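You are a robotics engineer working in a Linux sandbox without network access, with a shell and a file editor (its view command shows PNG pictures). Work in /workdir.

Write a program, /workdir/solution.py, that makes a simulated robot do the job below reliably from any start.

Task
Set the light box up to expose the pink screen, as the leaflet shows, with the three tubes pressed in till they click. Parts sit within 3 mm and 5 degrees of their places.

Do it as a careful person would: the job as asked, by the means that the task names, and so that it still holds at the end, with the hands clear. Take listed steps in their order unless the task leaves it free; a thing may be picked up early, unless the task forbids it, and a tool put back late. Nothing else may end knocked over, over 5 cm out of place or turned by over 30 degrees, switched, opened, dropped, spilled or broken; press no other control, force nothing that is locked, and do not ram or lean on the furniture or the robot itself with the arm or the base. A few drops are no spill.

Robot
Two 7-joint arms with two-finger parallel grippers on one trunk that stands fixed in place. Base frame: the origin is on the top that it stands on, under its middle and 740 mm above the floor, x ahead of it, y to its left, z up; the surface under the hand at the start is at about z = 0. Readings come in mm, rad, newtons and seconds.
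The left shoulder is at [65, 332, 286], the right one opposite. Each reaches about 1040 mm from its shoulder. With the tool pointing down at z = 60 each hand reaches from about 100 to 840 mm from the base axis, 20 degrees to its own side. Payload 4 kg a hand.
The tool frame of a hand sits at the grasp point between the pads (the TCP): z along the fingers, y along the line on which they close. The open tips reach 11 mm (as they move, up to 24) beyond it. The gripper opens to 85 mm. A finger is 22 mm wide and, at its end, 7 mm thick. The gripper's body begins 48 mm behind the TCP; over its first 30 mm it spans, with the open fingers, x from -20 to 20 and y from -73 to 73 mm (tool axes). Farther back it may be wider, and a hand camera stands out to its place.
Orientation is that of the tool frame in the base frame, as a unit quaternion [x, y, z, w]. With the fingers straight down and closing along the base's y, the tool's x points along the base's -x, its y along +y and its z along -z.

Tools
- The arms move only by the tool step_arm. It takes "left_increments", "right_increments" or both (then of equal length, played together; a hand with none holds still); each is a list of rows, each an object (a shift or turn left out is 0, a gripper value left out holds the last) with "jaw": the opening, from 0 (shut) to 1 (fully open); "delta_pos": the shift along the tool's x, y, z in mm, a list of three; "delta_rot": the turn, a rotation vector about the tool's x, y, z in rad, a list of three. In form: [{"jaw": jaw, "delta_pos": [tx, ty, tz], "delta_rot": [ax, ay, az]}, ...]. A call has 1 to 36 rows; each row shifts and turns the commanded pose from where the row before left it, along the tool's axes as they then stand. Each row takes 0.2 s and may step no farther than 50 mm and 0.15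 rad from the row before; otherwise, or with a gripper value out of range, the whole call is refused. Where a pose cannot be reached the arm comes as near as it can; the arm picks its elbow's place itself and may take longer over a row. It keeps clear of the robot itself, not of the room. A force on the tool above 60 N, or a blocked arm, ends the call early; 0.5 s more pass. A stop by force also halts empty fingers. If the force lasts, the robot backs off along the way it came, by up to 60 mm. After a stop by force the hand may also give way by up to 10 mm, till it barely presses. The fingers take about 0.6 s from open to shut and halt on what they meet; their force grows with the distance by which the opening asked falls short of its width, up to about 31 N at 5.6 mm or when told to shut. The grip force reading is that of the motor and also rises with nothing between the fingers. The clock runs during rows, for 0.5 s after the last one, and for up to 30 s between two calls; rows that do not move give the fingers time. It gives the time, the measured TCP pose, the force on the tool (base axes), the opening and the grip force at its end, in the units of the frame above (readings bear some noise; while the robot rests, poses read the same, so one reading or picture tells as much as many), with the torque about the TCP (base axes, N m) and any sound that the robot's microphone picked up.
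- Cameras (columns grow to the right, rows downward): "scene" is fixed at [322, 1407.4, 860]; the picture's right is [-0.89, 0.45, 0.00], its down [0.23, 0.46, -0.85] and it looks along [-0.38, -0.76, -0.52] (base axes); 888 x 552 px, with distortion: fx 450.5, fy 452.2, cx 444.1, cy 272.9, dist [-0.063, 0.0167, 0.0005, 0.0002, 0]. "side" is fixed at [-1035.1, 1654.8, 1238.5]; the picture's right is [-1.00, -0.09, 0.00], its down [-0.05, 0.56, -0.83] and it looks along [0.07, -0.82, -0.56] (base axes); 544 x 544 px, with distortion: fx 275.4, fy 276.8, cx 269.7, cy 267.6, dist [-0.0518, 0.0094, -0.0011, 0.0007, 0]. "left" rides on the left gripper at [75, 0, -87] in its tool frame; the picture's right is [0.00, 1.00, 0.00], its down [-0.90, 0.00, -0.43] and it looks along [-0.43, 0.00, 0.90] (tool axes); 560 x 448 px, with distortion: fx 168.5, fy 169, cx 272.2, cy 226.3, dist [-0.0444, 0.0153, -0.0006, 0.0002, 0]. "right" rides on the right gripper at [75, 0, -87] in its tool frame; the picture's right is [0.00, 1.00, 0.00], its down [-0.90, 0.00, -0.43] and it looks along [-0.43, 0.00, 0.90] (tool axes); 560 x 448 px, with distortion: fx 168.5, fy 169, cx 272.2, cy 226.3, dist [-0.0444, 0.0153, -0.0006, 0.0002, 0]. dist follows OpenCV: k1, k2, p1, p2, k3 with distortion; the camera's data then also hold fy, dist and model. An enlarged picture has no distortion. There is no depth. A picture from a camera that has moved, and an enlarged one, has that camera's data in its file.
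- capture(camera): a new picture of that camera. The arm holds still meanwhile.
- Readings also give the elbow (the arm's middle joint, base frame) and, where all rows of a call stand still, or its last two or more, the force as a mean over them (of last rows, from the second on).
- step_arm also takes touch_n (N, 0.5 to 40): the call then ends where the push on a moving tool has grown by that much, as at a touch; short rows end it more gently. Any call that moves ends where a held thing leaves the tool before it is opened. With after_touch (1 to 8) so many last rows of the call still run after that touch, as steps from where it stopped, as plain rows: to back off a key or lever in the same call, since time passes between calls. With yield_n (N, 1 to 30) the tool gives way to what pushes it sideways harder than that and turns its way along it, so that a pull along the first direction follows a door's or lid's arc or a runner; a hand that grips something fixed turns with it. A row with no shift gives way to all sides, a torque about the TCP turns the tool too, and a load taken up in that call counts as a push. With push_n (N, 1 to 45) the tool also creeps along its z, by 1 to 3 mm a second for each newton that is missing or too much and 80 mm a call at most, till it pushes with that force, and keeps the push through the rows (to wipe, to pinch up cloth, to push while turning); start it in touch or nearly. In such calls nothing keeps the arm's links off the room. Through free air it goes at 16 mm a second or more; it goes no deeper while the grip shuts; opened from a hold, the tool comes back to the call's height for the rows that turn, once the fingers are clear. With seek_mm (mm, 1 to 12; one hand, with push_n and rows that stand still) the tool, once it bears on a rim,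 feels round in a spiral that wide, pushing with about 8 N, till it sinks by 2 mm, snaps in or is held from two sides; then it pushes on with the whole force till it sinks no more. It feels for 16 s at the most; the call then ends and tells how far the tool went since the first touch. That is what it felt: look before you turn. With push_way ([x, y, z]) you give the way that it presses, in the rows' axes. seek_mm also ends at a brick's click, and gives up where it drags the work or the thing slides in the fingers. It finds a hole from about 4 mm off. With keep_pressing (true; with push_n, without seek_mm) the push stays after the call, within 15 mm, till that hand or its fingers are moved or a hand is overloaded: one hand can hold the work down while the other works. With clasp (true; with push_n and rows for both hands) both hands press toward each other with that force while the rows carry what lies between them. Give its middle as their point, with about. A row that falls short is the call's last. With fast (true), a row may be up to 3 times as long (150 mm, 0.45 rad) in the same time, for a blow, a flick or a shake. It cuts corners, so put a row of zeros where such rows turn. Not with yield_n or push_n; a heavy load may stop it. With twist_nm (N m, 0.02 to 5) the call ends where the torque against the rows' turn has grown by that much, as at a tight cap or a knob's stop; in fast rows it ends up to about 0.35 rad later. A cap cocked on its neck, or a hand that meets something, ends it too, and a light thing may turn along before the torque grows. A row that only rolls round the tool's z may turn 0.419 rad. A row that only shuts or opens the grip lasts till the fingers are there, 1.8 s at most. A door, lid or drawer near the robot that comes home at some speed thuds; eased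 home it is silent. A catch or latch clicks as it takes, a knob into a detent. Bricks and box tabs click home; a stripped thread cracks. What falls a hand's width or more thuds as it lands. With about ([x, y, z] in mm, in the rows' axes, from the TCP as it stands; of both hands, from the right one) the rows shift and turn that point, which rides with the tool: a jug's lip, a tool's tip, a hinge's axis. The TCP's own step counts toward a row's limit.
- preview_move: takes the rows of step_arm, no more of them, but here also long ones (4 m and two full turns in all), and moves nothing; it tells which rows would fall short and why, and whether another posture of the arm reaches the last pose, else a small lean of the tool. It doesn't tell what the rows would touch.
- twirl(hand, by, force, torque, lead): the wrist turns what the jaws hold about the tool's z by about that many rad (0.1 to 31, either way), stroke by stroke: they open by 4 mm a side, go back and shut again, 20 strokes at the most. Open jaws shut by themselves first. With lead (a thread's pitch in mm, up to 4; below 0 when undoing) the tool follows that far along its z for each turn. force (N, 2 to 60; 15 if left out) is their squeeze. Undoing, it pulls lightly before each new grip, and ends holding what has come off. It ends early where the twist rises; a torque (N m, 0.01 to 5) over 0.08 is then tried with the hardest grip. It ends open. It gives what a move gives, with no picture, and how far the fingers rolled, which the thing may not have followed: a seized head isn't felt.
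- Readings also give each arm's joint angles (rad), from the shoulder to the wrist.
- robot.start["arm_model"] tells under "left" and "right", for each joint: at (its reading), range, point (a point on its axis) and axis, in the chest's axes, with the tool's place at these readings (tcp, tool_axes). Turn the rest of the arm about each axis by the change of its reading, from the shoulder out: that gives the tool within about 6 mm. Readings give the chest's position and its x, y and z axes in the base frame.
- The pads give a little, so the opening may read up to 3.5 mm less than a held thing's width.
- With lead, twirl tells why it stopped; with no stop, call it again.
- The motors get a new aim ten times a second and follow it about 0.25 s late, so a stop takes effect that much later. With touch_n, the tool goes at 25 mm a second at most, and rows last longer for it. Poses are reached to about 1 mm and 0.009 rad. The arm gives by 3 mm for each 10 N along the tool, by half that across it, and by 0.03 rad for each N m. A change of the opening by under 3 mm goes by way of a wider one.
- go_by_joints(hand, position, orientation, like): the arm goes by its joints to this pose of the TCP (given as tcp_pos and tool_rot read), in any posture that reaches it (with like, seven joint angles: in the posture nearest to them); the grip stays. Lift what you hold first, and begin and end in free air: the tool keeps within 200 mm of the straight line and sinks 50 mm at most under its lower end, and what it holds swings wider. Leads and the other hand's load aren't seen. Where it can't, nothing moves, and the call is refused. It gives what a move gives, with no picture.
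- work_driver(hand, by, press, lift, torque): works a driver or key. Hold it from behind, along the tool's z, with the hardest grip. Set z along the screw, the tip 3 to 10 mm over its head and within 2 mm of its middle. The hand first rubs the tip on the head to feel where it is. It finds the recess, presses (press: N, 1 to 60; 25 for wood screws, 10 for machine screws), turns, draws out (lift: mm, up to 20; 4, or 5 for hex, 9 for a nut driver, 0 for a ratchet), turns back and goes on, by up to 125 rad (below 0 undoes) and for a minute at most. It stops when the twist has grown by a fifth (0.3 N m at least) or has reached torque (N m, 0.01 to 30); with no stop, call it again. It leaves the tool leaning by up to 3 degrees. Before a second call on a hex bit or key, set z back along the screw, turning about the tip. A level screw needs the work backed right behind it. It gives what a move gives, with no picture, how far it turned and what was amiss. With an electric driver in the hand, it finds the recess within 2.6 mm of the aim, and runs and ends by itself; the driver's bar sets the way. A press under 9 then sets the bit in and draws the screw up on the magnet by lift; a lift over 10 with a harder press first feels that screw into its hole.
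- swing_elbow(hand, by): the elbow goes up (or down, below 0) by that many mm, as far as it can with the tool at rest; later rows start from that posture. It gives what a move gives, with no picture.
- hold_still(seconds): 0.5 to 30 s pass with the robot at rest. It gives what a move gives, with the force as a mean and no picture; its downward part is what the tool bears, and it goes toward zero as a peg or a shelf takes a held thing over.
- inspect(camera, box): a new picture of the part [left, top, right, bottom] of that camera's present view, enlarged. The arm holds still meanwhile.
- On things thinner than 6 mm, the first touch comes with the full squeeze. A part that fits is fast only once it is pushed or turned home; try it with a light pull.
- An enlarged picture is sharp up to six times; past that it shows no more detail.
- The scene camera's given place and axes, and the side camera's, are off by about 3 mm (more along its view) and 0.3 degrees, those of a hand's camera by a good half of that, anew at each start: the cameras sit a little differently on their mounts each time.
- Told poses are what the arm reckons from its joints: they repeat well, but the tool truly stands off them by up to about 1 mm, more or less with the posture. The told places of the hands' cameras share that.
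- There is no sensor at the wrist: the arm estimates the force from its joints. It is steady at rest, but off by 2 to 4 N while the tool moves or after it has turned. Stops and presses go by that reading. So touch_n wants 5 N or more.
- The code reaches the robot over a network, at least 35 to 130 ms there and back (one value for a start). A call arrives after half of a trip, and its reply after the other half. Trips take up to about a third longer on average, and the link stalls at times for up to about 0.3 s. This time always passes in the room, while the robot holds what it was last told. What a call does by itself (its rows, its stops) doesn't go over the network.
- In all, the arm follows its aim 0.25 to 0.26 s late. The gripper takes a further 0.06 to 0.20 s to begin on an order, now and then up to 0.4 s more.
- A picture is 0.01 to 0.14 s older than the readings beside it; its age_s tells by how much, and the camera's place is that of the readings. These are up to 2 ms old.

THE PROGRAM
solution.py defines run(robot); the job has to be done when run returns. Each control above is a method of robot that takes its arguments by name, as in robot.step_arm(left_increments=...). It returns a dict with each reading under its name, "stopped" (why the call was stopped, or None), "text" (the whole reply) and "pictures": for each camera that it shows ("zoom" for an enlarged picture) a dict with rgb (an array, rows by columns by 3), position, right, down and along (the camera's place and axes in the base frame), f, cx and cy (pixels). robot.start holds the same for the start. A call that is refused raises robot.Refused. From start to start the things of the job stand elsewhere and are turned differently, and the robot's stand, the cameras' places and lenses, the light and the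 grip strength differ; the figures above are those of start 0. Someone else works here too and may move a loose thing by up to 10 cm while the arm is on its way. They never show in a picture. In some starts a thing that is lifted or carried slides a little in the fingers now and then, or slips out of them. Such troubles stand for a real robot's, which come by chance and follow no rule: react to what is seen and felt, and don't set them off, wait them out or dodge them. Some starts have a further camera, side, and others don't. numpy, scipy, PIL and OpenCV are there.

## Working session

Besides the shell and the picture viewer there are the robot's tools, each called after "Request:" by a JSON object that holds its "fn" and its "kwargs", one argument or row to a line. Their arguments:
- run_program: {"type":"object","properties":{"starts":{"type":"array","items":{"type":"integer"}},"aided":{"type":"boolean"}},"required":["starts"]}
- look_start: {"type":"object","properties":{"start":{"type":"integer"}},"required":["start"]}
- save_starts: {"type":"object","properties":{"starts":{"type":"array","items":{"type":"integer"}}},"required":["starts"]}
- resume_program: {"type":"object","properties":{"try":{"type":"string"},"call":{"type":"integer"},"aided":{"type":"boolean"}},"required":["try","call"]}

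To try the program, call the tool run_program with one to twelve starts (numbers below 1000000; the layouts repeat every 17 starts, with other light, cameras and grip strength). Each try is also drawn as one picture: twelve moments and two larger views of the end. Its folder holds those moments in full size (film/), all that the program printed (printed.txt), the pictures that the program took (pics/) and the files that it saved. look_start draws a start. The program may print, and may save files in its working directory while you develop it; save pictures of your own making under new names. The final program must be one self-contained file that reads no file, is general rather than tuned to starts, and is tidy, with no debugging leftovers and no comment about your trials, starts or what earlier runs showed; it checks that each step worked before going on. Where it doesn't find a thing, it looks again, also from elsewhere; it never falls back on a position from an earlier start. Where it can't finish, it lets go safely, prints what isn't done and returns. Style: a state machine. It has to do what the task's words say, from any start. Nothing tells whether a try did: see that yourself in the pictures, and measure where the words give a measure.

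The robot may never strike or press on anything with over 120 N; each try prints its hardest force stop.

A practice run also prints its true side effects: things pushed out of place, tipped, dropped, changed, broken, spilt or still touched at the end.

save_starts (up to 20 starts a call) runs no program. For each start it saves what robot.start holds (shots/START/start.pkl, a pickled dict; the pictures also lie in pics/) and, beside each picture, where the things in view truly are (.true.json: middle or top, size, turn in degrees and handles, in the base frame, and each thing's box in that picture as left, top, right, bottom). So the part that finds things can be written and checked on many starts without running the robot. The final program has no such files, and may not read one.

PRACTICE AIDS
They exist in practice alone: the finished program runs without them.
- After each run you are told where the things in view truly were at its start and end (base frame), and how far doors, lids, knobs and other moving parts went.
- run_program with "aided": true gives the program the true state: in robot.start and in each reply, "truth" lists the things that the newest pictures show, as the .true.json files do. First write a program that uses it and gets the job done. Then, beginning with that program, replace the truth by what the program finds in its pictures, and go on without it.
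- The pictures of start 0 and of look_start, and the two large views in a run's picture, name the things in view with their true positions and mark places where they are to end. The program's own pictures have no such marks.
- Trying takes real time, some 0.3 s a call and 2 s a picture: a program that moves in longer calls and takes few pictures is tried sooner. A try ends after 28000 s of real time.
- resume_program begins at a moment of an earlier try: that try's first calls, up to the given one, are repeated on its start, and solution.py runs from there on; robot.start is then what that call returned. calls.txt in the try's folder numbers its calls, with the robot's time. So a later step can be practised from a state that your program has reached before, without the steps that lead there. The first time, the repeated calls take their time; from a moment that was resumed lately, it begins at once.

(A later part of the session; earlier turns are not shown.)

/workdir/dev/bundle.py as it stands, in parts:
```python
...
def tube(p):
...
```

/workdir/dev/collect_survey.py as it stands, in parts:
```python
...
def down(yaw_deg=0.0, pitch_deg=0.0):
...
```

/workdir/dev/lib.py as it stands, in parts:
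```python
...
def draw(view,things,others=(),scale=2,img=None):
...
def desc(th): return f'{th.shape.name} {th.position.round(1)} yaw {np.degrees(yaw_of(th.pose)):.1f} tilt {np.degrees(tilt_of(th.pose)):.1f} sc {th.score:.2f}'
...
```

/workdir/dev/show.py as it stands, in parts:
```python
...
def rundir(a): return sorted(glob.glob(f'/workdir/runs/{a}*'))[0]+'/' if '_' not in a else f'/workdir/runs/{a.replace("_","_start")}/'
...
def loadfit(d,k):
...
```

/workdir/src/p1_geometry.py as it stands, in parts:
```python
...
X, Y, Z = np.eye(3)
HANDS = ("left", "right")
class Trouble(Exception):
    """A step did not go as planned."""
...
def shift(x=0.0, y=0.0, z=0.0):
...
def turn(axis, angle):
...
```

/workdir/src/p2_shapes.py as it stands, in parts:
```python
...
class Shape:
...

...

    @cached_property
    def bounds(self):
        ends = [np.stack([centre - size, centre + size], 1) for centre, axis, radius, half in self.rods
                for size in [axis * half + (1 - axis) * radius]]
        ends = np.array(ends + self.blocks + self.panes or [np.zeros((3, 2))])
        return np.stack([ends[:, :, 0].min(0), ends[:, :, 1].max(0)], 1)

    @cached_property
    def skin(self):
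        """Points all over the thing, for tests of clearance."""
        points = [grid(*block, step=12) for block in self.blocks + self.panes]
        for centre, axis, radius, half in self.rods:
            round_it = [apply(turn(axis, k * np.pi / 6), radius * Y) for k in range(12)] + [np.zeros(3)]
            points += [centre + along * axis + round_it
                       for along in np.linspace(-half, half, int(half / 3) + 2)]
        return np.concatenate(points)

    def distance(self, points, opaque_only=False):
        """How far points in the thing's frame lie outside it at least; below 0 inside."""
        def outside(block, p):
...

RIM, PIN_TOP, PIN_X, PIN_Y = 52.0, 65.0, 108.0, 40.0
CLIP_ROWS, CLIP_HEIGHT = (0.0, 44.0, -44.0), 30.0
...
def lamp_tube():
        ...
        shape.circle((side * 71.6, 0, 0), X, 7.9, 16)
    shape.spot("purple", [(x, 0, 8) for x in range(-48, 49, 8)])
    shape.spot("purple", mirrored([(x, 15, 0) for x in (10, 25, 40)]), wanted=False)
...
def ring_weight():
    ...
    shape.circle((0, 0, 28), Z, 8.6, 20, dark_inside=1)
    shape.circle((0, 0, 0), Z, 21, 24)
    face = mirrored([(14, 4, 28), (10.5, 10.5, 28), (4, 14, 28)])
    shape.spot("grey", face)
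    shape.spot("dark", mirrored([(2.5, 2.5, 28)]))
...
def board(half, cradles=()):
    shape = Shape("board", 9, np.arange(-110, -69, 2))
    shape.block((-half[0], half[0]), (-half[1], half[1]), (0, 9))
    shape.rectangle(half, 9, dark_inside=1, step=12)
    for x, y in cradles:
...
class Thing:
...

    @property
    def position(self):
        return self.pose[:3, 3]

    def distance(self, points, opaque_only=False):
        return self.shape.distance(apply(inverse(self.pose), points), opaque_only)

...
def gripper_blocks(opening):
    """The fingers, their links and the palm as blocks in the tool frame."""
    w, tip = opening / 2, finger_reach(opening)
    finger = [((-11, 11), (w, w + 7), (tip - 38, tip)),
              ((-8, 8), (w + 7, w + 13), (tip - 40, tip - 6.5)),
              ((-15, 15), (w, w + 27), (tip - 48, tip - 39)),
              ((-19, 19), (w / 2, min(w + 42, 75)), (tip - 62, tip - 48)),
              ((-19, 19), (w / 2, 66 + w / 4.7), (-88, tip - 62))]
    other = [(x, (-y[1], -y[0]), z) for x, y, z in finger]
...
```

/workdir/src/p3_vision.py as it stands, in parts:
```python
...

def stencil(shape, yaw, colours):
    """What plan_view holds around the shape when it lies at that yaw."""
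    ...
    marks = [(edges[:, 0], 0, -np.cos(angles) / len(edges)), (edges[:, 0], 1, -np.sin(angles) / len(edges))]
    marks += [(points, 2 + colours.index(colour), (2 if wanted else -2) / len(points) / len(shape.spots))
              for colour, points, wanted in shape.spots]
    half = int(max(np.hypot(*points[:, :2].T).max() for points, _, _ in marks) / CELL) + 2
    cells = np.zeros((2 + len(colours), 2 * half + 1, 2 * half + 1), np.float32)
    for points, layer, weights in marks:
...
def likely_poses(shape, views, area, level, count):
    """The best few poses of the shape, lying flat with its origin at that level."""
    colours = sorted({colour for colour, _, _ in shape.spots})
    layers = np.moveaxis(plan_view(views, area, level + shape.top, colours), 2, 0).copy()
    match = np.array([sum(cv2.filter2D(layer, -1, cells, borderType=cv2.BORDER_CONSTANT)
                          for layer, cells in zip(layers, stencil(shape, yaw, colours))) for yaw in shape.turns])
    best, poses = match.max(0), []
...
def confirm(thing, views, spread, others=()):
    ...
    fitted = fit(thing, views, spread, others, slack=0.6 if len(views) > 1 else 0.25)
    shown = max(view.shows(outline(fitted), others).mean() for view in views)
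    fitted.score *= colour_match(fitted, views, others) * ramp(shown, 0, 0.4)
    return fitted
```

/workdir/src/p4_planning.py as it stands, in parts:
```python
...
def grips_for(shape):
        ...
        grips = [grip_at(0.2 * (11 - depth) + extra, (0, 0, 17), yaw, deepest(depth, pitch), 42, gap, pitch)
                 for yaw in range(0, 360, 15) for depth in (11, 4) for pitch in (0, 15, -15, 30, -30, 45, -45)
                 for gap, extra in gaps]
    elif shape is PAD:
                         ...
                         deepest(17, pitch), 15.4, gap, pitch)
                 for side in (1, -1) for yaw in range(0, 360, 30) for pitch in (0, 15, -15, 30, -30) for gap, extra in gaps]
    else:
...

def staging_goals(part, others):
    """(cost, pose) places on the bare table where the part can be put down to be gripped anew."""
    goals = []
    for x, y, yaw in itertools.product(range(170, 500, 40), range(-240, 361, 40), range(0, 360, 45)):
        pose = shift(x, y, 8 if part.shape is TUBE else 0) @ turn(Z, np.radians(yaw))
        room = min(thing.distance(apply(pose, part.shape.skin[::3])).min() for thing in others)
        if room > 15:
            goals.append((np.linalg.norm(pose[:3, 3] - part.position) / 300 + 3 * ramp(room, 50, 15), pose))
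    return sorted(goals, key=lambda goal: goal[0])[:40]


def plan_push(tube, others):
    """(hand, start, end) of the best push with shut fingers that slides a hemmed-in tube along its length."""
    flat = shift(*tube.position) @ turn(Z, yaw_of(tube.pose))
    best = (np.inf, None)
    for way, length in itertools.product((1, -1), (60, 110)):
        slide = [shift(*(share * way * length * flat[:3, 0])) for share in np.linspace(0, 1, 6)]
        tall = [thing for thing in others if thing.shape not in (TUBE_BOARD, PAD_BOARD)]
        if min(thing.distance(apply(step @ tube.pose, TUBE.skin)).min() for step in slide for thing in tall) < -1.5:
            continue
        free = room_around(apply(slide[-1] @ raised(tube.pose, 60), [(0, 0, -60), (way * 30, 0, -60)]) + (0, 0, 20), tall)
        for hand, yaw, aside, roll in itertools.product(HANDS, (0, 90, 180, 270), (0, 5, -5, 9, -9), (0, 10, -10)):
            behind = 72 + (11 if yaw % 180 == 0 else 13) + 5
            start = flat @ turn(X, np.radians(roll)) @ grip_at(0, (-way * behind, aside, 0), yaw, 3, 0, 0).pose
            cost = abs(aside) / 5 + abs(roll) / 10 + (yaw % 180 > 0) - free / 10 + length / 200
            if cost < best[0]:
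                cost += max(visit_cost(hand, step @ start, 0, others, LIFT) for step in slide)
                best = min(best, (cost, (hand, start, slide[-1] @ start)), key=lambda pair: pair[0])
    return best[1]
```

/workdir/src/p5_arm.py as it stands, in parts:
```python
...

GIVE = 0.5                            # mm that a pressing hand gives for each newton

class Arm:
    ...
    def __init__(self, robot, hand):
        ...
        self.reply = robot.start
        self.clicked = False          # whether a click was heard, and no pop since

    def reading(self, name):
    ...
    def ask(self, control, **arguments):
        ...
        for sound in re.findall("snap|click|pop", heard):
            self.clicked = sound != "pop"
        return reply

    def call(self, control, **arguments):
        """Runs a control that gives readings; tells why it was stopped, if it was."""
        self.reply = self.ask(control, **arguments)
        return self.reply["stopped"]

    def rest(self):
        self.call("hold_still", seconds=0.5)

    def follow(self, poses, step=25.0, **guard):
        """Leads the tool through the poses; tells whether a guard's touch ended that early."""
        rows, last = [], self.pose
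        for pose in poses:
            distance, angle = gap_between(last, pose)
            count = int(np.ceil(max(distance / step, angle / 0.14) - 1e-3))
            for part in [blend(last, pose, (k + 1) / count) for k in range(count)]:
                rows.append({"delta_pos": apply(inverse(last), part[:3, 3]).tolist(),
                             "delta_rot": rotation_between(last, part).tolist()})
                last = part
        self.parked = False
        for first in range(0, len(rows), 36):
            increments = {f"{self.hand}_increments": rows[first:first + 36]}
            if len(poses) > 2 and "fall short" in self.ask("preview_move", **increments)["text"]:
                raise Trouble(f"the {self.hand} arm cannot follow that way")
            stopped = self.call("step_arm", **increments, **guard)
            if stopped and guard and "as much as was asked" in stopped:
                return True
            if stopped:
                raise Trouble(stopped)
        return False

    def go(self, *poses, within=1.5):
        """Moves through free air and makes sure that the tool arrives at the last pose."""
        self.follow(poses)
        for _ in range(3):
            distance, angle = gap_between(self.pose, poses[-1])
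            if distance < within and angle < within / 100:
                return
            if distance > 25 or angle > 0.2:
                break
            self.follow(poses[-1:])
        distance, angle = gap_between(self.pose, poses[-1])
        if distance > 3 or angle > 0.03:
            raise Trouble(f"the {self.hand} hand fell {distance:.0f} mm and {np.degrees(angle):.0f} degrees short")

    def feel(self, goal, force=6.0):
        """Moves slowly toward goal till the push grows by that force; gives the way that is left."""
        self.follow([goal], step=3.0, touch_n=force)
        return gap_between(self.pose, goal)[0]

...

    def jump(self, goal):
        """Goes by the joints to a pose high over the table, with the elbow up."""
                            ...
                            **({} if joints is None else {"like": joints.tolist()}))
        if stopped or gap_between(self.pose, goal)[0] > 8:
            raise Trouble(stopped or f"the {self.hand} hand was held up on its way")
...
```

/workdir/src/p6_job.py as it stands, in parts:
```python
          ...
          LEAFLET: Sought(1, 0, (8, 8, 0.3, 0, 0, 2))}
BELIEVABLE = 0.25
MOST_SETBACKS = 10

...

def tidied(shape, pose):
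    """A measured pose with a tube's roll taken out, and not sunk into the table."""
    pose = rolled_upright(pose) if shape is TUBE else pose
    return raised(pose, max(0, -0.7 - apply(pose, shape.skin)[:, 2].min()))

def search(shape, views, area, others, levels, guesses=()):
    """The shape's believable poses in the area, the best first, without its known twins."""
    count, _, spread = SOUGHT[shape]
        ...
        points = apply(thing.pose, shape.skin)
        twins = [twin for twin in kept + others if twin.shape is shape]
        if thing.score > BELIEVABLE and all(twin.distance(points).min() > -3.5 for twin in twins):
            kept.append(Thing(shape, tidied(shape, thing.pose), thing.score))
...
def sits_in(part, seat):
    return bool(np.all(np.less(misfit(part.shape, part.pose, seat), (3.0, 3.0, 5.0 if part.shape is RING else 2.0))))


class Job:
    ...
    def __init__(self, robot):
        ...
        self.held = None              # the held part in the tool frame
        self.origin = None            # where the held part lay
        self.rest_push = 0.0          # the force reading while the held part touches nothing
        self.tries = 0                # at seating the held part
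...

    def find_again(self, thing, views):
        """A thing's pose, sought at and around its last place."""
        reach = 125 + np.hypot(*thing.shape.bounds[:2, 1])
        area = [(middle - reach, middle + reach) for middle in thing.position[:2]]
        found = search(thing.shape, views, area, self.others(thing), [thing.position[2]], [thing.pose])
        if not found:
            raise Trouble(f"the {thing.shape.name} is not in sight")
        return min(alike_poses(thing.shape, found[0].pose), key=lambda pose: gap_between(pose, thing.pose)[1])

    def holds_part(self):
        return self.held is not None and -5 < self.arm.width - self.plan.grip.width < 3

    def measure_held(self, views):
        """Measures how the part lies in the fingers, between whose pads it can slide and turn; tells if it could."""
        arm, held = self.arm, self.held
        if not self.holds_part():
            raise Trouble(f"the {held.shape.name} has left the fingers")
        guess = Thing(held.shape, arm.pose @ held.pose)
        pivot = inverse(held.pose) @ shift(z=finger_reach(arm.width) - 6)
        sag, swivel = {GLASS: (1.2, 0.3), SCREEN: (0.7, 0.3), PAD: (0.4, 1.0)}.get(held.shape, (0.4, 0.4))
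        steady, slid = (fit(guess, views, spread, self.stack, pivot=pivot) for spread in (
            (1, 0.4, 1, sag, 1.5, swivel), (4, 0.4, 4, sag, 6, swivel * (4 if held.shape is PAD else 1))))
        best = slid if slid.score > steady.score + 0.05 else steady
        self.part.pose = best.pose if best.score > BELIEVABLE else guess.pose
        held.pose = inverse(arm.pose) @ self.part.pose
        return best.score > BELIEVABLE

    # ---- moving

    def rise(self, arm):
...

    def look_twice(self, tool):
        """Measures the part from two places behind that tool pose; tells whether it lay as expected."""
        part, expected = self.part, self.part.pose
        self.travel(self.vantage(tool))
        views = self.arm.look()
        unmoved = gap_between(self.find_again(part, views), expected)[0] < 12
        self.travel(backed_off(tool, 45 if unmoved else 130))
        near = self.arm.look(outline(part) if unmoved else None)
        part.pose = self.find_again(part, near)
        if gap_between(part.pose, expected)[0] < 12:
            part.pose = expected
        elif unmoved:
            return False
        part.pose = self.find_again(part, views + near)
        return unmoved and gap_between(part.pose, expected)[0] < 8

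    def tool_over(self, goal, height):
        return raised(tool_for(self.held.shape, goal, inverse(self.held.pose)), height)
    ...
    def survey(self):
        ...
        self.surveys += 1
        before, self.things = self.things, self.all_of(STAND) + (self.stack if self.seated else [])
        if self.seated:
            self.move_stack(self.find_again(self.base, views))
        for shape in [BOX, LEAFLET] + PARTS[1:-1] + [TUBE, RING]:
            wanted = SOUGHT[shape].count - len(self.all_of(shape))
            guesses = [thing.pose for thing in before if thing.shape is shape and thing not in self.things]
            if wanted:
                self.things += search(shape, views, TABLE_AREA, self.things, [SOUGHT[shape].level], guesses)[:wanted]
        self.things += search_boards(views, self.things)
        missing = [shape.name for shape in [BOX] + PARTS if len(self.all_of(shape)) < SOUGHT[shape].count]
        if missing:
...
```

```bash
cd /workdir; cp -r src /tmp/src_019; python - <<'E'
import re
p='src/p2_shapes.py'; s=open(p).read()
s=s.replace('''    def distance(self, points, opaque_only=False):
        """How far points in the thing's frame''','''    @cached_property
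    def filling(self):
        """Points that fill the thing densely."""
        points = grid(*self.bounds, step=2.0)
        return points[self.distance(points) < 0.3]

    @cached_property
    def supports(self):
        """Few points, spread evenly over the thing, on which it may come to lie."""
        chosen, gaps = [self.skin[0]], np.inf
        while len(chosen) < 160 and np.max(gaps) > 7:
            gaps = np.minimum(gaps, np.linalg.norm(self.skin - chosen[-1], axis=1))
            chosen.append(self.skin[gaps.argmax()])
        return np.array(chosen)

    def distance(self, points, opaque_only=False):
        """How far points in the thing's frame''')
s=s.replace('''    w, tip = opening / 2, finger_reach(opening)
    finger =''','''    w, tip = opening / 2, finger_reach(opening)
    inner = max(w / 2, min(w, 7))
    finger =''').replace("(w / 2, min(w + 42, 75))","(inner, min(w + 42, 75))").replace("(w / 2, 66 + w / 4.7)","(inner, 66 + w / 4.7)")
open(p,'w').write(s)
E
cat > src/p3b_fallen.py <<'E'


# ---------------------------------------------------------------- parts that lie askew

def cells_of(points):
    """The cells of the table under the points."""
    return tuple(((points[..., axis] - low) / CELL).astype(int).clip(0, int((high - low) / CELL) - 1)
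                 for axis, (low, high) in enumerate(TABLE_AREA))


def relief(things):
    """The height of these things over the table, by cells."""
    heights = np.zeros([int((high - low) / CELL) for low, high in TABLE_AREA], np.float32)
    for thing in things:
        points = apply(thing.pose, thing.shape.filling)
        np.maximum.at(heights, cells_of(points), points[:, 2])
    return heights


def placed(points, rotations, positions):
    """The points at each of many poses."""
    return points.astype(np.float32) @ rotations.transpose(0, 2, 1) + positions[:, None]


def turned(rotations, vectors):
    return Rotation.from_rotvec(vectors).as_matrix().astype(np.float32) @ rotations


def settled(shape, rotations, middles, heights):
    """The poses, about the shape's centre of mass, to which it tips and sinks on that relief."""
    points = shape.supports - shape.filling.mean(0)
    size = np.linalg.norm(points, axis=1).max()
    for tip in np.r_[np.full(5, 0.2), 0.15 * 0.8 ** np.arange(11), 0]:
        world = placed(points, rotations, middles)
        gaps = world[..., 2] - heights[cells_of(world)]
        least = gaps.min(1, keepdims=True)
        bearing = np.exp((least - gaps) / np.float32(0.3 + 0.25 * tip * size))
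        levers = (bearing[:, None] @ world)[:, 0] / bearing.sum(1, keepdims=True) - middles
        rotations = turned(rotations, tip * unit(np.cross(levers, Z)))
        middles = middles - least * Z.astype(np.float32)
    return rotations, middles


def feature_map(view, colours):
    """The view without distortion: edge directions, these colours, and where it shows anything."""
    slopes = (np.mgrid[:len(view.hidden), :len(view.hidden)].T - view.MASK_MIDDLE) / view.MASK_SCALE
    points = apply(view.pose, 100 * np.dstack([slopes, np.ones(slopes.shape[:2])]))
    return plane_features(view, points, colours, view.shows(points))


def likeness(shape, rotations, middles, views, maps):
    """How much the views' feature maps look like the shape at each of many poses."""
    colours, centre = sorted({colour for colour, _, _ in shape.spots}), shape.filling.mean(0)
    edges = shape.edges_from(1000 * Z)
    edges = edges[np.linspace(0, len(edges) - 1, 70).astype(int)]
    sums = 0
    for view, features in zip(views, maps):
        back = inverse(view.pose).astype(np.float32)
        local = back[:3, :3] @ rotations, apply(back, middles).astype(np.float32)

        def cells(points):
            seen = placed(points - centre, *local)
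            return view.MASK_MIDDLE + view.MASK_SCALE * seen[..., :2] / np.maximum(seen[..., 2:], 1)

        at = cells(edges[:, 0])
        u, v = np.moveaxis(unit(cells(edges[:, 0] + edges[:, 1]) - at), -1, 0)
        values = sample(features, at)
        rows = [((u * u - v * v) * values[..., 0] + 2 * u * v * values[..., 1], values[..., -1])]
        for colour, points, wanted in shape.spots:
            values = sample(features, cells(points[:12]))
            rows.append((values[..., 2 + colours.index(colour)], values[..., -1]))
        sums = sums + np.array(rows_mean(rows))
    return sums
E
sed -n '/^def plan_view/,/^def stencil/p' src/p3_vision.py | head -5
```

```text
def plan_view(views, area, height, colours):
    """The views merged into one from straight above: edge directions and colours, by cells."""
    xs, ys = (np.arange(low, high, CELL) for low, high in area)
    points = np.stack(np.meshgrid(xs, ys, [height], indexing="ij"), -1)[:, :, 0]
    layers, total = np.zeros(points.shape[:2] + (2 + len(colours),), np.float32), 1e-4
```

```bash
cd /workdir; python - <<'E'
p='src/p3_vision.py'; s=open(p).read()
a=s.index('def plan_view'); b=s.index('def stencil')
s=s[:a]+'''def features(view, points, colours):
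    """What the view shows at a grid of points: the edges' doubled directions, and these colours."""
    pixels = view.pixels(points)
    tones = cv2.GaussianBlur(sample(view.tones, pixels), (0, 0), 0.6)
    dx, dy = np.gradient(tones, axis=(0, 1))
    doubled = np.dstack([(dx * dx - dy * dy).mean(2), (2 * dx * dy).mean(2)])
    doubled /= np.linalg.norm(doubled, axis=2, keepdims=True) + 6.0 ** 2
    return np.dstack([doubled] + [sample(view.colours[name], pixels) for name in colours])


def plan_view(views, area, height, colours):
    """The views' features merged into one map from straight above."""
    xs, ys = (np.arange(low, high, CELL) for low, high in area)
    points = np.stack(np.meshgrid(xs, ys, [height], indexing="ij"), -1)[:, :, 0]
    layers, total = 0, 1e-4
    for view in views:
        weight = (view.shows(points) * unit(view.eye - points)[..., 2].clip(0) ** 6)[..., None]
        layers, total = layers + weight * features(view, points, colours), total + weight
    return cv2.GaussianBlur((layers / total).astype(np.float32), (0, 0), 0.8)


'''+s[b:]
s=s.replace('''    colours = sorted({colour for colour, _, _ in shape.spots})
    layers = np.moveaxis(plan_view(views, area, level + shape.top, colours), 2, 0).copy()''','''    layers = np.moveaxis(plan_view(views, area, level + shape.top, shape.colours), 2, 0).copy()''')
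s=s.replace("stencil(shape, yaw, colours))) for yaw","stencil(shape, yaw))) for yaw").replace("def stencil(shape, yaw, colours):","def stencil(shape, yaw):")
s=s.replace("2 + colours.index(colour), (2 if","2 + shape.colours.index(colour), (2 if").replace("np.zeros((2 + len(colours), 2 * half + 1","np.zeros((2 + len(shape.colours), 2 * half + 1")
open(p,'w').write(s)
p='src/p2_shapes.py'; s=open(p).read()
s=s.replace('''    @cached_property
    def bounds(self):''','''    @property
    def colours(self):
        return sorted({colour for colour, _, _ in self.spots})

    @cached_property
    def bounds(self):''')
s=s.replace('''    @cached_property
    def supports(self):
        """Few points, spread evenly over the thing, on which it may come to lie."""''','''    @cached_property
    def middle(self):
        return self.filling.mean(0)

    @cached_property
    def supports(self):
        """Few points, spread evenly over the thing, on which it may come to lie."""''')
open(p,'w').write(s)
E
cat > src/p3b_fallen.py <<'E'


# ---------------------------------------------------------------- searching for a part that lies askew

def cells_of(points):
    """The cells of the table under the points."""
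    return tuple(((points[..., axis] - low) / CELL).astype(np.int32).clip(0, int((high - low) / CELL) - 1)
                 for axis, (low, high) in enumerate(TABLE_AREA))


def relief(things):
    """The height of these things over the table, by cells."""
    heights = np.zeros([int((high - low) / CELL) for low, high in TABLE_AREA], np.float32)
    for thing in things:
        points = apply(thing.pose, thing.shape.filling)
        np.maximum.at(heights, cells_of(points), points[:, 2])
    return heights


def placed(points, poses):
    """The points at each of many poses."""
    poses = poses.astype(np.float32)
    return points.astype(np.float32) @ poses[:, :3, :3].transpose(0, 2, 1) + poses[:, None, :3, 3]


def nudged(poses, shifts, turns):
    """Many poses, each shifted and turned on its spot."""
    poses = poses.copy()
    poses[:, :3, :3] = Rotation.from_rotvec(turns).as_matrix() @ poses[:, :3, :3]
    poses[:, :3, 3] += shifts
    return poses


def settled(shape, poses, heights):
    """The poses of the shape's middle after it has sunk onto that relief and tipped to rest."""
    points = shape.supports - shape.middle
    size = np.linalg.norm(points, axis=1).max()
    for tip in np.r_[np.full(5, 0.2), 0.15 * 0.8 ** np.arange(11), 0]:
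        world = placed(points, poses)
        gaps = world[..., 2] - heights[cells_of(world)]
        least = gaps.min(1, keepdims=True)
        bearing = np.exp(np.maximum((least - gaps) / np.float32(0.3 + 0.15 * tip * size), -30))
        levers = (bearing[:, None] @ world)[:, 0] / bearing.sum(1, keepdims=True) - poses[:, :3, 3]
        poses = nudged(poses, -least * Z, tip * unit(np.cross(levers, Z)))
    return poses


def feature_map(view, colours):
    """The view's features without distortion, and as a last layer where it shows anything."""
    slopes = (np.mgrid[:len(view.hidden), :len(view.hidden)].T - view.MASK_MIDDLE) / view.MASK_SCALE
    points = apply(view.pose, 100 * np.dstack([slopes, np.ones(slopes.shape[:2])]))
    shown = view.shows(points)[..., None]
    return np.dstack([features(view, points, colours) * shown, shown]).astype(np.float32)


def likeness(shape, poses, views, maps):
    """How much the views' feature maps look like the shape with its middle at each of the poses."""
    def some(points, count):
        return points[np.linspace(0, len(points) - 1, min(count, len(points))).astype(int)]

    def cells(points, local):
        seen = placed(points - shape.middle, local)
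        return View.MASK_MIDDLE + View.MASK_SCALE * seen[..., :2] / np.maximum(seen[..., 2:], 1)

    edges = some(shape.edges_from(1000 * Z), 80)
    sums, shown = np.zeros((2, 1 + len(shape.spots), len(poses)))
    for view, layers in zip(views, maps):
        local = inverse(view.pose) @ poses
        at = cells(edges[:, 0], local)
        u, v = np.moveaxis(unit(cells(edges[:, 0] + edges[:, 1], local) - at), -1, 0)
        values = sample(layers, at)
        sums[0] += ((u * u - v * v) * values[..., 0] - 2 * u * v * values[..., 1]).mean(1)
        shown[0] += values[..., -1].mean(1)
        for row, (colour, points, wanted) in enumerate(shape.spots, 1):
            values = sample(layers, cells(some(points, 12), local)).mean(1)
            share = values[:, 2 + shape.colours.index(colour)]
            sums[row] += share if wanted else values[:, -1] - share
            shown[row] += values[:, -1]
    shares = sums / (shown + 0.5)
    return shares[0] + 0.5 * np.exp(np.log(0.05 + shares[1:].clip(0)).mean(0))


def fallen_poses(shape, views, place, reach, others, count=10):
    """The best few poses of a part that may have fallen onto or against the other things near a place."""
    random = np.random.default_rng(int(reach))
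    views = sorted(views, key=lambda view: np.linalg.norm(view.eye - place) / (0.1 + view.shows(place[None])[0]))[:4]
    heights, sharp = relief(others), [feature_map(view, shape.colours) for view in views]
    seeds, maps = [], [cv2.GaussianBlur(layers, (0, 0), 2.0) for layers in sharp]
    for batch in range(40):
        poses = nudged(np.tile(shift(*place), (2000, 1, 1)), random.normal(0, reach / 2, (2000, 3)) * (1, 1, 0),
                       random.normal(0, 1.5 * (shape in (PAD, RING) and batch % 2), (2000, 3)))
        poses = settled(shape, nudged(poses, 0, random.uniform(0, 2 * np.pi, (2000, 1)) * Z), heights)
        seeds += list(poses[likeness(shape, poses, views, maps).argsort()[-6:]])
    poses = np.array(seeds)
    for blur, step in ((2.0, 5), (2.0, 4), (1.5, 3), (1.5, 2.5), (1.0, 2), (1.0, 1.5), (0.7, 1), (0.7, 0.7)):
        maps = [cv2.GaussianBlur(layers, (0, 0), blur) for layers in sharp]
        changes = random.normal(0, step, (len(poses), 40, 6)) * (np.arange(40) > 0)[:, None]
        tried = nudged(poses.repeat(40, 0), changes.reshape(-1, 6)[:, :3],
                       changes.reshape(-1, 6)[:, 3:] / shape.bounds[0, 1])
        scores = likeness(shape, tried, views, maps).reshape(-1, 40)
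        poses = tried.reshape(-1, 40, 4, 4)[np.arange(len(poses)), scores.argmax(1)]
    best = []
    for pose in poses[np.argsort(-scores.max(1))]:
        if all(np.any(np.greater(gap_between(pose, other), (6, 0.3))) for other in best) and len(best) < count:
            best.append(pose)
    return [pose @ shift(*-shape.middle) for pose in best]
E
cat > /tmp/f1.py <<'E'
import sys; sys.path.insert(0,'/workdir/dev')
from show import *
np.set_printoptions(suppress=True,precision=2)
d=rundir('019_2'); F=pickle.load(open(d+'fits.pkl','rb'))
print([(i,f[0],f[3][0],f[3][-1]) for i,f in enumerate(F) if i>120][:12])
k=[i for i,f in enumerate(F) if f[0]=='film glass' and i>122 and len(f[3])==8][0]
g,r,views,sp,ot=loadfit(d,k)
g2,r2,_,_,ot2=loadfit(d,124)
others=[t for t in ot2 if t.shape not in (STAND,SCREEN)]
print([desc(t) for t in others])
t0=time.time(); P=fallen_poses(SCREEN,views,np.array([330,-200,90.]),200,others); print(time.time()-t0)
R=[confirm(Thing(SCREEN,p),views,SOUGHT[SCREEN].spread,others) for p in P]
for p,r in zip(P,R): print(desc(Thing(SCREEN,p)),'->',desc(r))
r=max(R,key=lambda r:r.score); vs=best_views(r,views,others,2)
cv2.imwrite('/tmp/show.png',np.hstack([draw(v,[r],others,scale=1.3) for v in vs]))
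E
python /tmp/f1.py
```

```text
[(121, 'light box', 89, 90), (122, 'film glass', 89, 90), (123, 'screen', 91, 91), (124, 'screen', 92, 93), (125, 'screen', 94, 94), (126, 'screen', 95, 96), (127, 'screen', 94, 96), (128, 'screen', 97, 97), (129, 'screen', 97, 97), (130, 'film glass', 98, 105), (131, 'film glass', 106, 113), (132, 'film glass', 114, 121)]
['light box [ 361.  -135.4   -0.3] yaw -89.7 tilt 0.2 sc 1.00', 'tube [ 361.2 -135.2   27.3] yaw 90.2 tilt 1.9 sc 1.00', 'tube [ 405.1 -136.2   29.6] yaw 90.2 tilt 0.9 sc 1.00', 'leaflet [ 652.9 -122.4   -0. ] yaw -90.4 tilt 0.0 sc 1.00', 'film glass [ 361.1 -135.3   52. ] yaw -89.7 tilt 0.2 sc 1.00', 'pad [ 151.1 -166.9    3.7] yaw 71.0 tilt 3.2 sc 1.00', 'tube [ 317.1 -134.3   31.3] yaw 90.3 tilt 0.4 sc 1.00', 'ring [ 247.6 -359.     8.8] yaw 0.0 tilt 0.6 sc 1.00', 'ring [ 205.5 -445.9    8.2] yaw -0.2 tilt 25.0 sc 1.00', 'board [368.3 154.5   0.1] yaw -91.2 tilt 0.0 sc 1.00', 'board [ 363.  -419.8    0.1] yaw -89.8 tilt 0.0 sc 1.00']
11.283964395523071
screen [ 379.1 -226.4   67.1] yaw -124.9 tilt 0.5 sc 1.00 -> screen [ 379.1 -226.3   67.6] yaw -124.9 tilt 0.2 sc 0.77
screen [ 379.3 -226.9   67. ] yaw 54.9 tilt 0.5 sc 1.00 -> screen [ 379.1 -226.3   67.6] yaw 55.1 tilt 0.3 sc 0.77
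screen [ 382.  -229.    61.1] yaw -125.1 tilt 8.6 sc 1.00 -> screen [ 379.1 -226.3   67.6] yaw -124.9 tilt 0.1 sc 0.77
screen [ 377.6 -224.1   74. ] yaw 55.0 tilt 10.5 sc 1.00 -> screen [ 379.1 -226.2   67.7] yaw 55.1 tilt 0.4 sc 0.77
screen [ 393.2 -236.5   65.2] yaw -125.1 tilt 3.8 sc 1.00 -> screen [ 395.2 -237.6   67.3] yaw -125.0 tilt 0.4 sc 0.41
screen [ 393.  -236.5   65.1] yaw 55.6 tilt 5.2 sc 1.00 -> screen [ 395.2 -237.6   67.3] yaw 55.0 tilt 0.4 sc 0.41
screen [ 363.6 -215.4   66.8] yaw -124.7 tilt 0.3 sc 1.00 -> screen [ 362.9 -215.1   67.2] yaw -125.1 tilt 0.3 sc 0.37
screen [ 363.9 -215.3   67.2] yaw 54.5 tilt 0.4 sc 1.00 -> screen [ 362.9 -215.1   67.2] yaw 54.9 tilt 0.3 sc 0.37
screen [ 382.8 -233.    68.8] yaw 48.5 tilt 3.1 sc 1.00 -> screen [ 379.1 -226.3   67.6] yaw 55.0 tilt 0.2 sc 0.77
screen [ 370.3 -239.7   74.5] yaw -124.8 tilt 8.3 sc 1.00 -> screen [ 367.7 -242.7   67.3] yaw -124.9 tilt 0.2 sc 0.48
```

```bash
cd /workdir; for d in runs/01[679]_start*; do echo $d $(grep -o "snap" $d/log.txt | wc -l) $(grep -o "pop" $d/log.txt | wc -l) $(grep -c "tube is in place" $d/printed.txt) $(grep -o "heard.*" $d/log.txt | sort -u | tr '\n' ';'); done; tail -42 runs/019_start10/log.txt | grep -v go_b | cut -c1-150; cat /tmp/t2.py
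```

```text
runs/016_start0 6 3 3 heard: pop;heard: snap;
runs/017_start1 4 2 2 heard: pop;heard: snap;
runs/017_start2 6 3 3 heard: pop;heard: snap;
runs/017_start3 7 4 3 heard: pop;heard: snap;
runs/017_start4 5 2 3 heard: pop;heard: snap;heard: thud;
runs/017_start5 5 2 3 heard: pop;heard: snap;
runs/017_start6 0 0 0
runs/019_start1 6 3 3 heard: pop;heard: snap;
runs/019_start10 6 4 2 heard: pop;heard: snap;
runs/019_start13 5 2 3 heard: pop;heard: snap;
runs/019_start2 13 10 3 heard: pop;heard: snap;
runs/019_start6 6 3 3 heard: pop;heard: snap;
runs/019_start7 5 2 3 heard: pop;heard: snap;
== push tube cpu 134
  587.1 l step 2J [443.9, 336.9, 160.5] F[0.5, -0.1, -0.4] w0.0 q3=0.0 q7=-1.3 e678 
  588.5 l step 4 [442.8, 353.3, 250.5] F[0.1, -0.3, 0.0] w0.0 q3=0.0 q7=-1.4 e694 
  600.3 l step 5 [411.5, 330.7, 146.6] F[0.6, -1.7, 1.1] w0.0 q3=-0.0 q7=1.9 e682 
   search#99 tube v74-74:  [376.2 308.3   8. ] yaw -1.1 tilt -0.6 sc 0.72
  603.7 l step 5 [466.0, 316.1, 72.6] F[0.0, 0.4, 1.8] w0.0 q3=-0.1 q7=1.9 e637 
   search#100 tube v75-76:  [373.8 309.8  11.3] yaw -0.1 tilt -3.2 sc 0.64
   search#101 tube v74-76:  [375.8 308.3   7.9] yaw -1.0 tilt -0.4 sc 0.66
  607.1 l step 1 [465.8, 317.7, 72.7] F[0.8, 0.0, 1.1] w0.0 q3=-0.0 q7=1.9 e637 
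  610.9 l step 16 T6 [465.6, 310.4, 28.7] F[-1.0, 1.0, -0.3] w0.0 q3=-0.1 q7=1.9 e612 
  615.5 l step 20 T8 [405.0, 311.2, 28.8] F[1.0, -0.5, -0.5] w0.0 q3=-0.1 q7=2.0 e628 
  616.9 l step 4 [405.9, 315.5, 52.3] F[-1.9, -0.2, -0.4] w0.0 q3=-0.1 q7=2.0 e643 
  617.9 l step 2 [405.6, 323.6, 98.2] F[1.0, -1.1, -1.7] w0.0 q3=-0.1 q7=1.9 e666 
  620.1 l step 7 [351.4, 346.3, 216.2] F[0.7, 0.0, -0.6] w0.0 q3=-0.0 q7=1.9 e704 
   search#102 tube v77-77:  [321.5 306.8   7.7] yaw -2.0 tilt 0.3 sc 0.73
  623.5 l step 5 [405.9, 331.9, 142.7] F[-0.3, -1.7, 1.2] w0.0 q3=-0.1 q7=1.9 e681 
   search#103 tube v78-79:  [320.3 307.5   9.3] yaw -1.7 tilt -1.6 sc 0.70
   search#104 tube v77-79:  [321.  307.1   7.8] yaw -1.9 tilt -0.4 sc 0.70 |  [354.6 163.1   8.1] yaw 90.3 tilt 0.7 sc 0.27
== choose tube cpu 139
== push tube cpu 146
  636.8 l step 2J [405.5, 332.1, 143.4] F[0.0, -1.5, 0.7] w0.0 q3=-0.1 q7=1.9 e682 
  638.4 l step 5 [407.2, 351.7, 250.4] F[-1.0, 0.0, -1.7] w0.0 q3=-0.1 q7=1.9 e699 
  649.9 l step 5 [467.5, 327.4, 146.0] F[2.1, -0.5, 0.8] w0.0 q3=0.0 q7=-1.3 e665 
   search#105 tube v80-80:  [321.3 306.4   7.9] yaw -2.4 tilt -0.5 sc 0.58
  653.4 l step 5 [410.6, 315.4, 72.6] F[1.0, 0.4, 1.2] w0.0 q3=-0.0 q7=-1.2 e653 
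   search#106 tube v81-82:  [320.  305.1   9. ] yaw -3.0 tilt -1.3 sc 0.73
   search#107 tube v80-82:  [320.3 305.5   8.5] yaw -2.8 tilt -1.0 sc 0.69
  657.1 l step 1 [410.4, 314.1, 72.9] F[0.9, 0.5, 1.0] w0.0 q3=-0.1 q7=-1.2 e654 
  660.9 l step 16 T6 [409.8, 306.3, 28.8] F[-0.3, -1.1, -1.9] w0.0 q3=-0.1 q7=-1.2 e628 
  665.5 l step 20 T8 [350.5, 308.6, 28.8] F[0.8, 1.1, 0.8] w0.0 q3=-0.1 q7=-1.1 e639 
  666.9 l step 4 [350.2, 312.1, 52.5] F[-1.0, 0.2, 0.6] w0.0 q3=-0.1 q7=-1.1 e656 
  668.1 l step 2 [350.4, 320.9, 98.3] F[-1.3, -0.3, 1.3] w0.0 q3=-0.1 q7=-1.1 e680 
  670.2 l step 7 [406.6, 338.5, 216.6] F[0.6, -0.3, 0.5] w0.0 q3=0.0 q7=-1.3 e696 
   search#108 tube v83-83:  [266.  306.1   7.9] yaw -3.1 tilt -0.5 sc 0.59
  673.7 l step 5 [350.6, 328.8, 142.6] F[0.6, 1.1, 3.0] w0.0 q3=-0.0 q7=-1.2 e694 
   search#109 tube v84-85:  [265.7 304.9   9. ] yaw 176.4 tilt 1.3 sc 0.70
   search#110 tube v83-85:  [266.2 305.9   7.7] yaw -3.0 tilt -0.2 sc 0.67
== finish tube cpu 153
  678.2 l step 5 [350.8, 347.9, 250.9] F[-2.9, 0.2, 0.7] w0.0 q3=-0.0 q7=-1.2 e706 
import sys; sys.path.insert(0,'/workdir/dev')
from lib import *
SP={BOX:(3,3,1.5,0.5,0.5,2),TUBE:(3,3,4,0,4,3),GLASS:(3,3,4,1.5,1.5,2),SCREEN:(3,3,4,2,2,2),PAD:(3,3,4,3,3,3),RING:(3,3,4,8,8,0),TUBE_BOARD:(4,4,.5,.1,.1,2),PAD_BOARD:(4,4,.5,.1,.1,2),LEAFLET:(8,8,.5,.1,.1,2)}
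LV={BOX:0,TUBE:12,GLASS:6,SCREEN:6,PAD:5,RING:4,TUBE_BOARD:0,PAD_BOARD:0,LEAFLET:0}
sel=sys.argv[1].split(',') if len(sys.argv)>1 and sys.argv[1]!='all' else None
for s in (range(17) if len(sys.argv)<3 else eval(sys.argv[2])):
    views,M=survey_views(s); T=true_things(truth(s)); line=f'{s:2d} '
    for sh in SP:
        if sel and sh.name not in sel: continue
        t=time.time(); tr=[x for x in T if x.shape is sh]
        ps=likely_poses(sh,views,TABLE_AREA,LV[sh],len(tr)+3); t1=time.time()-t
        if sh in(BOX,GLASS): ps=[q for p in ps for q in(p,p@turn(Z,np.pi))]
        c=[confirm(Thing(sh,p),views,SP[sh]) for p in ps]; used=set()
        line+=f'| {sh.name} '
        for x in tr:
            d=[np.linalg.norm((k.position-x.position)[:2])+(0 if sh not in(BOX,GLASS) else 50*(k.pose[:3,0]@x.pose[:3,0]<0)) for k in c]; i=int(np.argmin(d)); k=c[i]
            used|={j for j in range(len(c)) if d[j]<6}
            dy=(np.degrees(yaw_of(k.pose)-yaw_of(x.pose))+90)%180-90
            line+=f'#{i} {k.score:.2f} d{d[i]:.1f} z{k.position[2]-x.position[2]:.1f} '+(f'y{dy:.1f} ' if sh is not RING else '')+(f't{np.degrees(tilt_of(k.pose)):.0f}/{x.t["tilt"]}; ' if sh is not TUBE else f't{abs(np.degrees(k.pose[2,0])):.0f}/{np.degrees((x.t["foot_top_z"][1]-x.t["foot_top_z"][0]-16)/144):.0f}; ')
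        line+=f'false {max([k.score for j,k in enumerate(c) if j not in used]+[0]):.2f} '
        if sel: line+=f'({t1:.1f},{time.time()-t:.1f}s)'
    print(line,flush=True)
```

```bash
cd /workdir; python - <<'E'
def edit(p,*pairs):
    s=open(p).read()
    for a,b in pairs:
        assert s.count(a)==1,(p,s.count(a),a[:70])
        s=s.replace(a,b)
    open(p,'w').write(s)
def between(p,a,b,new):
    s=open(p).read(); i=s.index(a); j=s.index(b,i) if b else len(s); open(p,'w').write(s[:i]+new+s[j:])

edit('src/p2_shapes.py',
('''        """Points that fill the thing densely."""
        points = grid(*self.bounds, step=2.0)''','''        """Points that densely fill the thing, as far up as a fallen part may lie."""
        points = grid(*self.bounds.clip(max=[[np.inf], [np.inf], [100]]), step=2.5)'''),
('''    shape.spot("purple", [(x, 0, 8) for x in range(-48, 49, 8)])''','''    for y, z in ((0, 8), (4, 7), (-4, 7)):
        shape.spot("purple", [(x, y, z) for x in range(-48, 49, 8)])'''),
('''    shape.circle((0, 0, 0), Z, 21, 24)
''','''    shape.circle((0, 0, 0), Z, 21, 24)
    shape.circle((0, 0, 0), Z, 8.6, 12, dark_inside=1)
'''))
edit('src/p3_vision.py',
('''    shown = max(view.shows(outline(fitted), others).mean() for view in views)
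''','''    shown = min(max(view.shows(points, others).mean() for view in views)
                for points in (outline(fitted), apply(fitted.pose, thing.shape.spots[0][1])))
'''))
edit('src/p3b_fallen.py',('''points[:, 2])
    return heights
''','''points[:, 2])
    return cv2.morphologyEx(heights, cv2.MORPH_CLOSE, np.ones((3, 3)))
'''))

P='src/p4_planning.py'
edit(P,('for pitch in (0, 15, -15, 30, -30, 45, -45)\n','for pitch in range(-60, 61, 15)\n'),
('for yaw in range(0, 360, 30) for pitch in (0, 15, -15, 30, -30) for gap','for yaw in range(0, 360, 30) for pitch in range(-45, 46, 15) for gap'))
between(P,'def staging_goals',None,'''def staging_goals(part, others):
    """(cost, pose) places near the box, on the table or a board, where the part can be put down."""
    heights = relief(others)
    near, around = (cv2.dilate(heights, np.ones((size, size))) for size in (13, 41))
    box = next(thing for thing in others if thing.shape is BOX)
    goals = []
    for x, y, yaw in itertools.product(range(170, 500, 30), range(-330, 331, 30), range(0, 360, 45)):
        pose = shift(x, box.position[1] + y) @ turn(Z, np.radians(yaw))
        cells = cells_of(apply(pose, part.shape.supports))
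        uneven = np.ptp(heights[cells]) > 2
        if near[cells].max() < BOARD_TOP + 2 and not (uneven and part.shape in (TUBE, RING)):
            cost = gap_between(pose, part.pose)[0] / 300 + 2 * uneven + 2 * (around[cells].max() > BOARD_TOP + 2)
            goals.append((cost, raised(pose, heights[cells].max() - part.shape.bounds[2, 0])))
    return sorted(goals, key=lambda goal: goal[0])[:80]


def grip_cost(part, others):
    """The cost of the best grip that a hand has room for."""
    return next((grip.cost for grip in grips_for(part.shape) for hand in HANDS
                 if visit_cost(hand, part.pose @ grip.pose, grip.opening, [part, *others], LIFT) < np.inf), 40)


def plan_push(tube, others):
    """(hand, start, end) of the best push with shut fingers that slides a hemmed-in tube along its length."""
    flat = shift(*tube.position) @ turn(Z, yaw_of(tube.pose))
    tall = [thing for thing in others if thing.shape not in (TUBE_BOARD, PAD_BOARD)]
    best = (np.inf, None)
    for way, length in itertools.product((1, -1), (40, 80, 120, 160)):
        slide = [shift(*(share * way * length * flat[:3, 0])) for share in np.linspace(0, 1, 7)]
        if min(thing.distance(apply(step @ tube.pose, TUBE.skin)).min() for step in slide for thing in tall) < -1.5:
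            continue
        afterwards = length / 40 + grip_cost(Thing(TUBE, slide[-1] @ tube.pose), others)
        for hand, yaw, aside, roll in itertools.product(HANDS, (0, 90, 180, 270), (0, 5, -5, 9, -9), (0, 10, -10)):
            behind = TUBE.bounds[0, 1] + (16 if yaw % 180 == 0 else 18)
            start = flat @ turn(X, np.radians(roll)) @ grip_at(0, (-way * behind, aside, 0), yaw, 3, 0, 0).pose
            cost = afterwards + abs(aside) / 5 + abs(roll) / 10 + (yaw % 180 > 0)
            if cost < best[0]:
                cost += max(visit_cost(hand, step @ start, 0, others, LIFT) for step in slide)
                best = min(best, (cost, (hand, start, slide[-1] @ start)), key=lambda pair: pair[0])
    return best[1]
''')
edit('src/p2_shapes.py',('RIM, PIN_TOP, PIN_X, PIN_Y = 52.0, 65.0, 108.0, 40.0','BOARD_TOP, RIM, PIN_TOP, PIN_X, PIN_Y = 9.0, 52.0, 65.0, 108.0, 40.0'),
('Shape("board", 9,','Shape("board", BOARD_TOP,'),('(-half[1], half[1]), (0, 9))','(-half[1], half[1]), (0, BOARD_TOP))'),('shape.rectangle(half, 9,','shape.rectangle(half, BOARD_TOP,'))

P='src/p5_arm.py'
edit(P,('GIVE = 0.5 ','GIVE = 0.3 '),
('''        self.clicked = False          # whether a click was heard, and no pop since
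''','''        self.aim = self.pose          # the commanded pose, as well as it is known
        self.clicked = False          # whether a click was heard, and no pop since
        self.clicks = 0               # all clicks heard, less the pops
'''),
('''            self.clicked = sound != "pop"
''','''            self.clicked = sound != "pop"
            self.clicks += 1 if self.clicked else -1
'''),
('''        self.reply = self.ask(control, **arguments)
''','''        self.reply = self.ask(control, **arguments)
        if self.reply["stopped"]:
            self.aim = self.pose
'''))
between(P,'    def follow','    def jump','''    def follow(self, poses, step=25.0, **guard):
        """Leads the tool through the poses; tells whether a guard's touch ended that early."""
        aims = [self.aim]
        for pose in poses:
            distance, angle = gap_between(aims[-1], pose)
            count = int(np.ceil(max(distance / step, angle / 0.14) - 1e-3))
            aims += [blend(aims[-1], pose, (k + 1) / count) for k in range(count)]
        rows = [{"delta_pos": apply(inverse(a), b[:3, 3]).tolist(), "delta_rot": rotation_between(a, b).tolist()}
                for a, b in zip(aims, aims[1:])]
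        self.parked = False
        for first in range(0, len(rows), 36):
            increments = {f"{self.hand}_increments": rows[first:first + 36]}
            if len(poses) > 2 and "fall short" in self.ask("preview_move", **increments)["text"]:
                raise Trouble(f"the {self.hand} arm cannot follow that way")
            stopped = self.call("step_arm", **increments, **guard)
            if stopped and guard and "as much as was asked" in stopped:
                return True
            if stopped:
                raise Trouble(stopped)
            self.aim = aims[min(first + 36, len(rows))]
        return False

    def go(self, *poses, within=1.5):
        """Moves through free air and makes sure that the tool arrives at the last pose.

        Small misses are mostly the joints' play, so they are only partly corrected.
        """
        for way in [poses] + [poses[-1:]] * 3:
            self.follow(way)
            distance, angle = gap_between(self.pose, poses[-1])
            self.aim = blend(self.aim, self.pose, 0.4 if distance < 2 and angle < 0.02 else 1)
            if distance < within and angle < within / 100 or distance > 25 or angle > 0.2:
                break
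        if distance > 3 or angle > 0.03:
            raise Trouble(f"the {self.hand} hand fell {distance:.0f} mm and {np.degrees(angle):.0f} degrees short")

    def feel(self, goal, force=6.0):
        """Moves slowly toward goal till the push grows by that force; gives the way that is left."""
        self.follow([goal], step=3.0, touch_n=force)
        return gap_between(self.pose, goal)[0]

    def press(self, force):
        """Presses down with about that force, and takes it off again."""
        aim, height = self.aim, self.pose[2, 3]
        self.follow([raised(aim, -GIVE * force)], step=2)
        self.follow([raised(aim, self.pose[2, 3] - height)])

    def ease(self, rest_push):
        """Draws back till the tool no longer presses on what is under it."""
        for _ in range(3):
            if self.push - rest_push > 2.5:
                self.follow([raised(self.aim, GIVE * min(self.push - rest_push, 30))])

''')
edit(P,('''        if stopped or gap_between(self.pose, goal)[0] > 8:''','''        self.aim = self.pose
        if stopped or gap_between(self.pose, goal)[0] > 8:'''))

P='src/p6_job.py'
edit(P,('BELIEVABLE = 0.25\nMOST_SETBACKS = 10','BELIEVABLE, SURE = 0.25, 0.42         # scores\nMOST_SETBACKS = 15'),
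('''    """A measured pose with a tube's roll taken out, and not sunk into the table."""
    pose = rolled_upright(pose) if shape is TUBE else pose
''','''    """A measured pose with a tube's roll taken out, a ring's top upward, and not sunk into the table."""
    pose = rolled_upright(pose) if shape is TUBE else flipped(pose) if shape is RING and pose[2, 2] < -0.3 else pose
'''),
('''def tidied(''','''def flipped(ring_pose):
    return ring_pose @ shift(z=RING.top) @ turn(X, np.pi)


def tidied('''),
('''without its known twins."""''','''that are not taken up by its twins or the box."""'''),
('''        twins = [twin for twin in kept + others if twin.shape is shape]
        if thing.score > BELIEVABLE and all(twin.distance(points).min() > -3.5 for twin in twins):''',
'''        solids = [other for other in kept + others if other.shape in (shape, BOX)]
        if thing.score > BELIEVABLE and all(solid.distance(points).min() > -3.5 for solid in solids):'''),
('''    return bool(np.all(np.less(misfit(part.shape, part.pose, seat), (3.0, 3.0, 5.0 if part.shape is RING else 2.0))))
''','''    limits = {TUBE: (3.0, 5.0, 4.0), RING: (3.0, 3.0, 5.0)}.get(part.shape, (3.0, 3.0, 2.0))
    return bool(np.all(np.less(misfit(part.shape, part.pose, seat), limits)))
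'''),
('''        self.origin = None            # where the held part lay
''','''        self.pinched = None           # the part's point that was between the fingertips when they shut
'''))
between(P,'    def find_again','    def holds_part','''    def find_again(self, thing, views):
        """A thing's pose, sought at and around its last place; None if it is not in sight."""
        reach = 125 + np.hypot(*thing.shape.bounds[:2, 1])
        area = [(middle - reach, middle + reach) for middle in thing.position[:2]]
        for found in search(thing.shape, views, area, self.others(thing), [thing.position[2]], [thing.pose]):
            if found.score > SURE or gap_between(found.pose, thing.pose)[0] < 12:
                return min(alike_poses(thing.shape, found.pose), key=lambda pose: gap_between(pose, thing.pose)[1])
        return None

    def find_all(self, shape, views, before):
        """The things of that shape not yet in place; before are all things as they were last known.

        What the present step needs is also sought where it may have fallen. Other things may just be covered.
        """
        count, level, _ = SOUGHT[shape]
        count -= len(self.all_of(shape))
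        known = [thing for thing in before if thing.shape is shape and thing not in self.things]
        guesses = [thing.pose for thing in known]
        found = search(shape, views, TABLE_AREA, self.things, [level], guesses)[:count] if count else []
        sure = [thing for thing in found if thing.score > SURE]
        lost = [thing for thing in known if all(gap_between(thing.pose, other.pose)[0] > 12 for other in sure)]
        if known and shape is not self.step.shape:
            return (sure + lost)[:count]
        for thing in lost:
            rest = [other for other in before if other is not thing]
            guesses += fallen_poses(shape, views, thing.position, 150 + 40 * self.setbacks, rest)
        return search(shape, views, TABLE_AREA, self.things, [level], guesses)[:count] if lost else found

''')
edit(P,('''        best = slid if slid.score > steady.score + 0.05 else steady
''','''        hanging = apply(inverse(arm.pose) @ slid.pose, self.pinched)[2] > finger_reach(arm.width) - 3.5
        best = slid if hanging and slid.score > steady.score + 0.05 else steady
'''))
between(P,'    def look_twice','    def tool_over','''    def look_twice(self, tool):
        """Measures the part from two places behind that tool pose; tells whether it lay as expected."""
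        part, expected, looks = self.part, self.part.pose, []
        for pose in (self.vantage(tool), backed_off(tool, 45), None):
            if pose is not None:
                self.travel(pose)
                looks.append(self.arm.look(outline(part) if looks else None))
            seen = self.find_again(part, sum(looks, []) if pose is None else looks[-1])
            if seen is None:
                raise Trouble(f"the {part.shape.name} is not in sight")
            if pose is None or gap_between(seen, expected)[0] > 12:
                part.pose = seen
                break
        return np.all(np.less(gap_between(part.pose, expected), (8, 0.25)))

''')
between(P,'        before, self.things = self.things','        missing = [','''        before, self.things = self.things, self.all_of(STAND) + (self.stack if self.seated else [])
        base_pose = self.find_again(self.base, views) if self.seated else None
        if base_pose is not None:
            self.move_stack(base_pose)
        for shape in [BOX, LEAFLET] + PARTS[1:-1] + [TUBE, RING]:
            self.things += self.find_all(shape, views, before)
        self.things += search_boards(views, self.things)
''')
open('/tmp/ed.py','w').write('''def edit(p,*pairs):
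    s=open(p).read()
    for a,b in pairs:
        assert s.count(a)==1,(p,s.count(a),a[:70])
        s=s.replace(a,b)
    open(p,'w').write(s)
def between(p,a,b,new):
    s=open(p).read(); i=s.index(a); j=s.index(b,i) if b else len(s); open(p,'w').write(s[:i]+new+s[j:])
''')
E
cp /tmp/ed.py dev/ed.py
```

```text
(no output)
```

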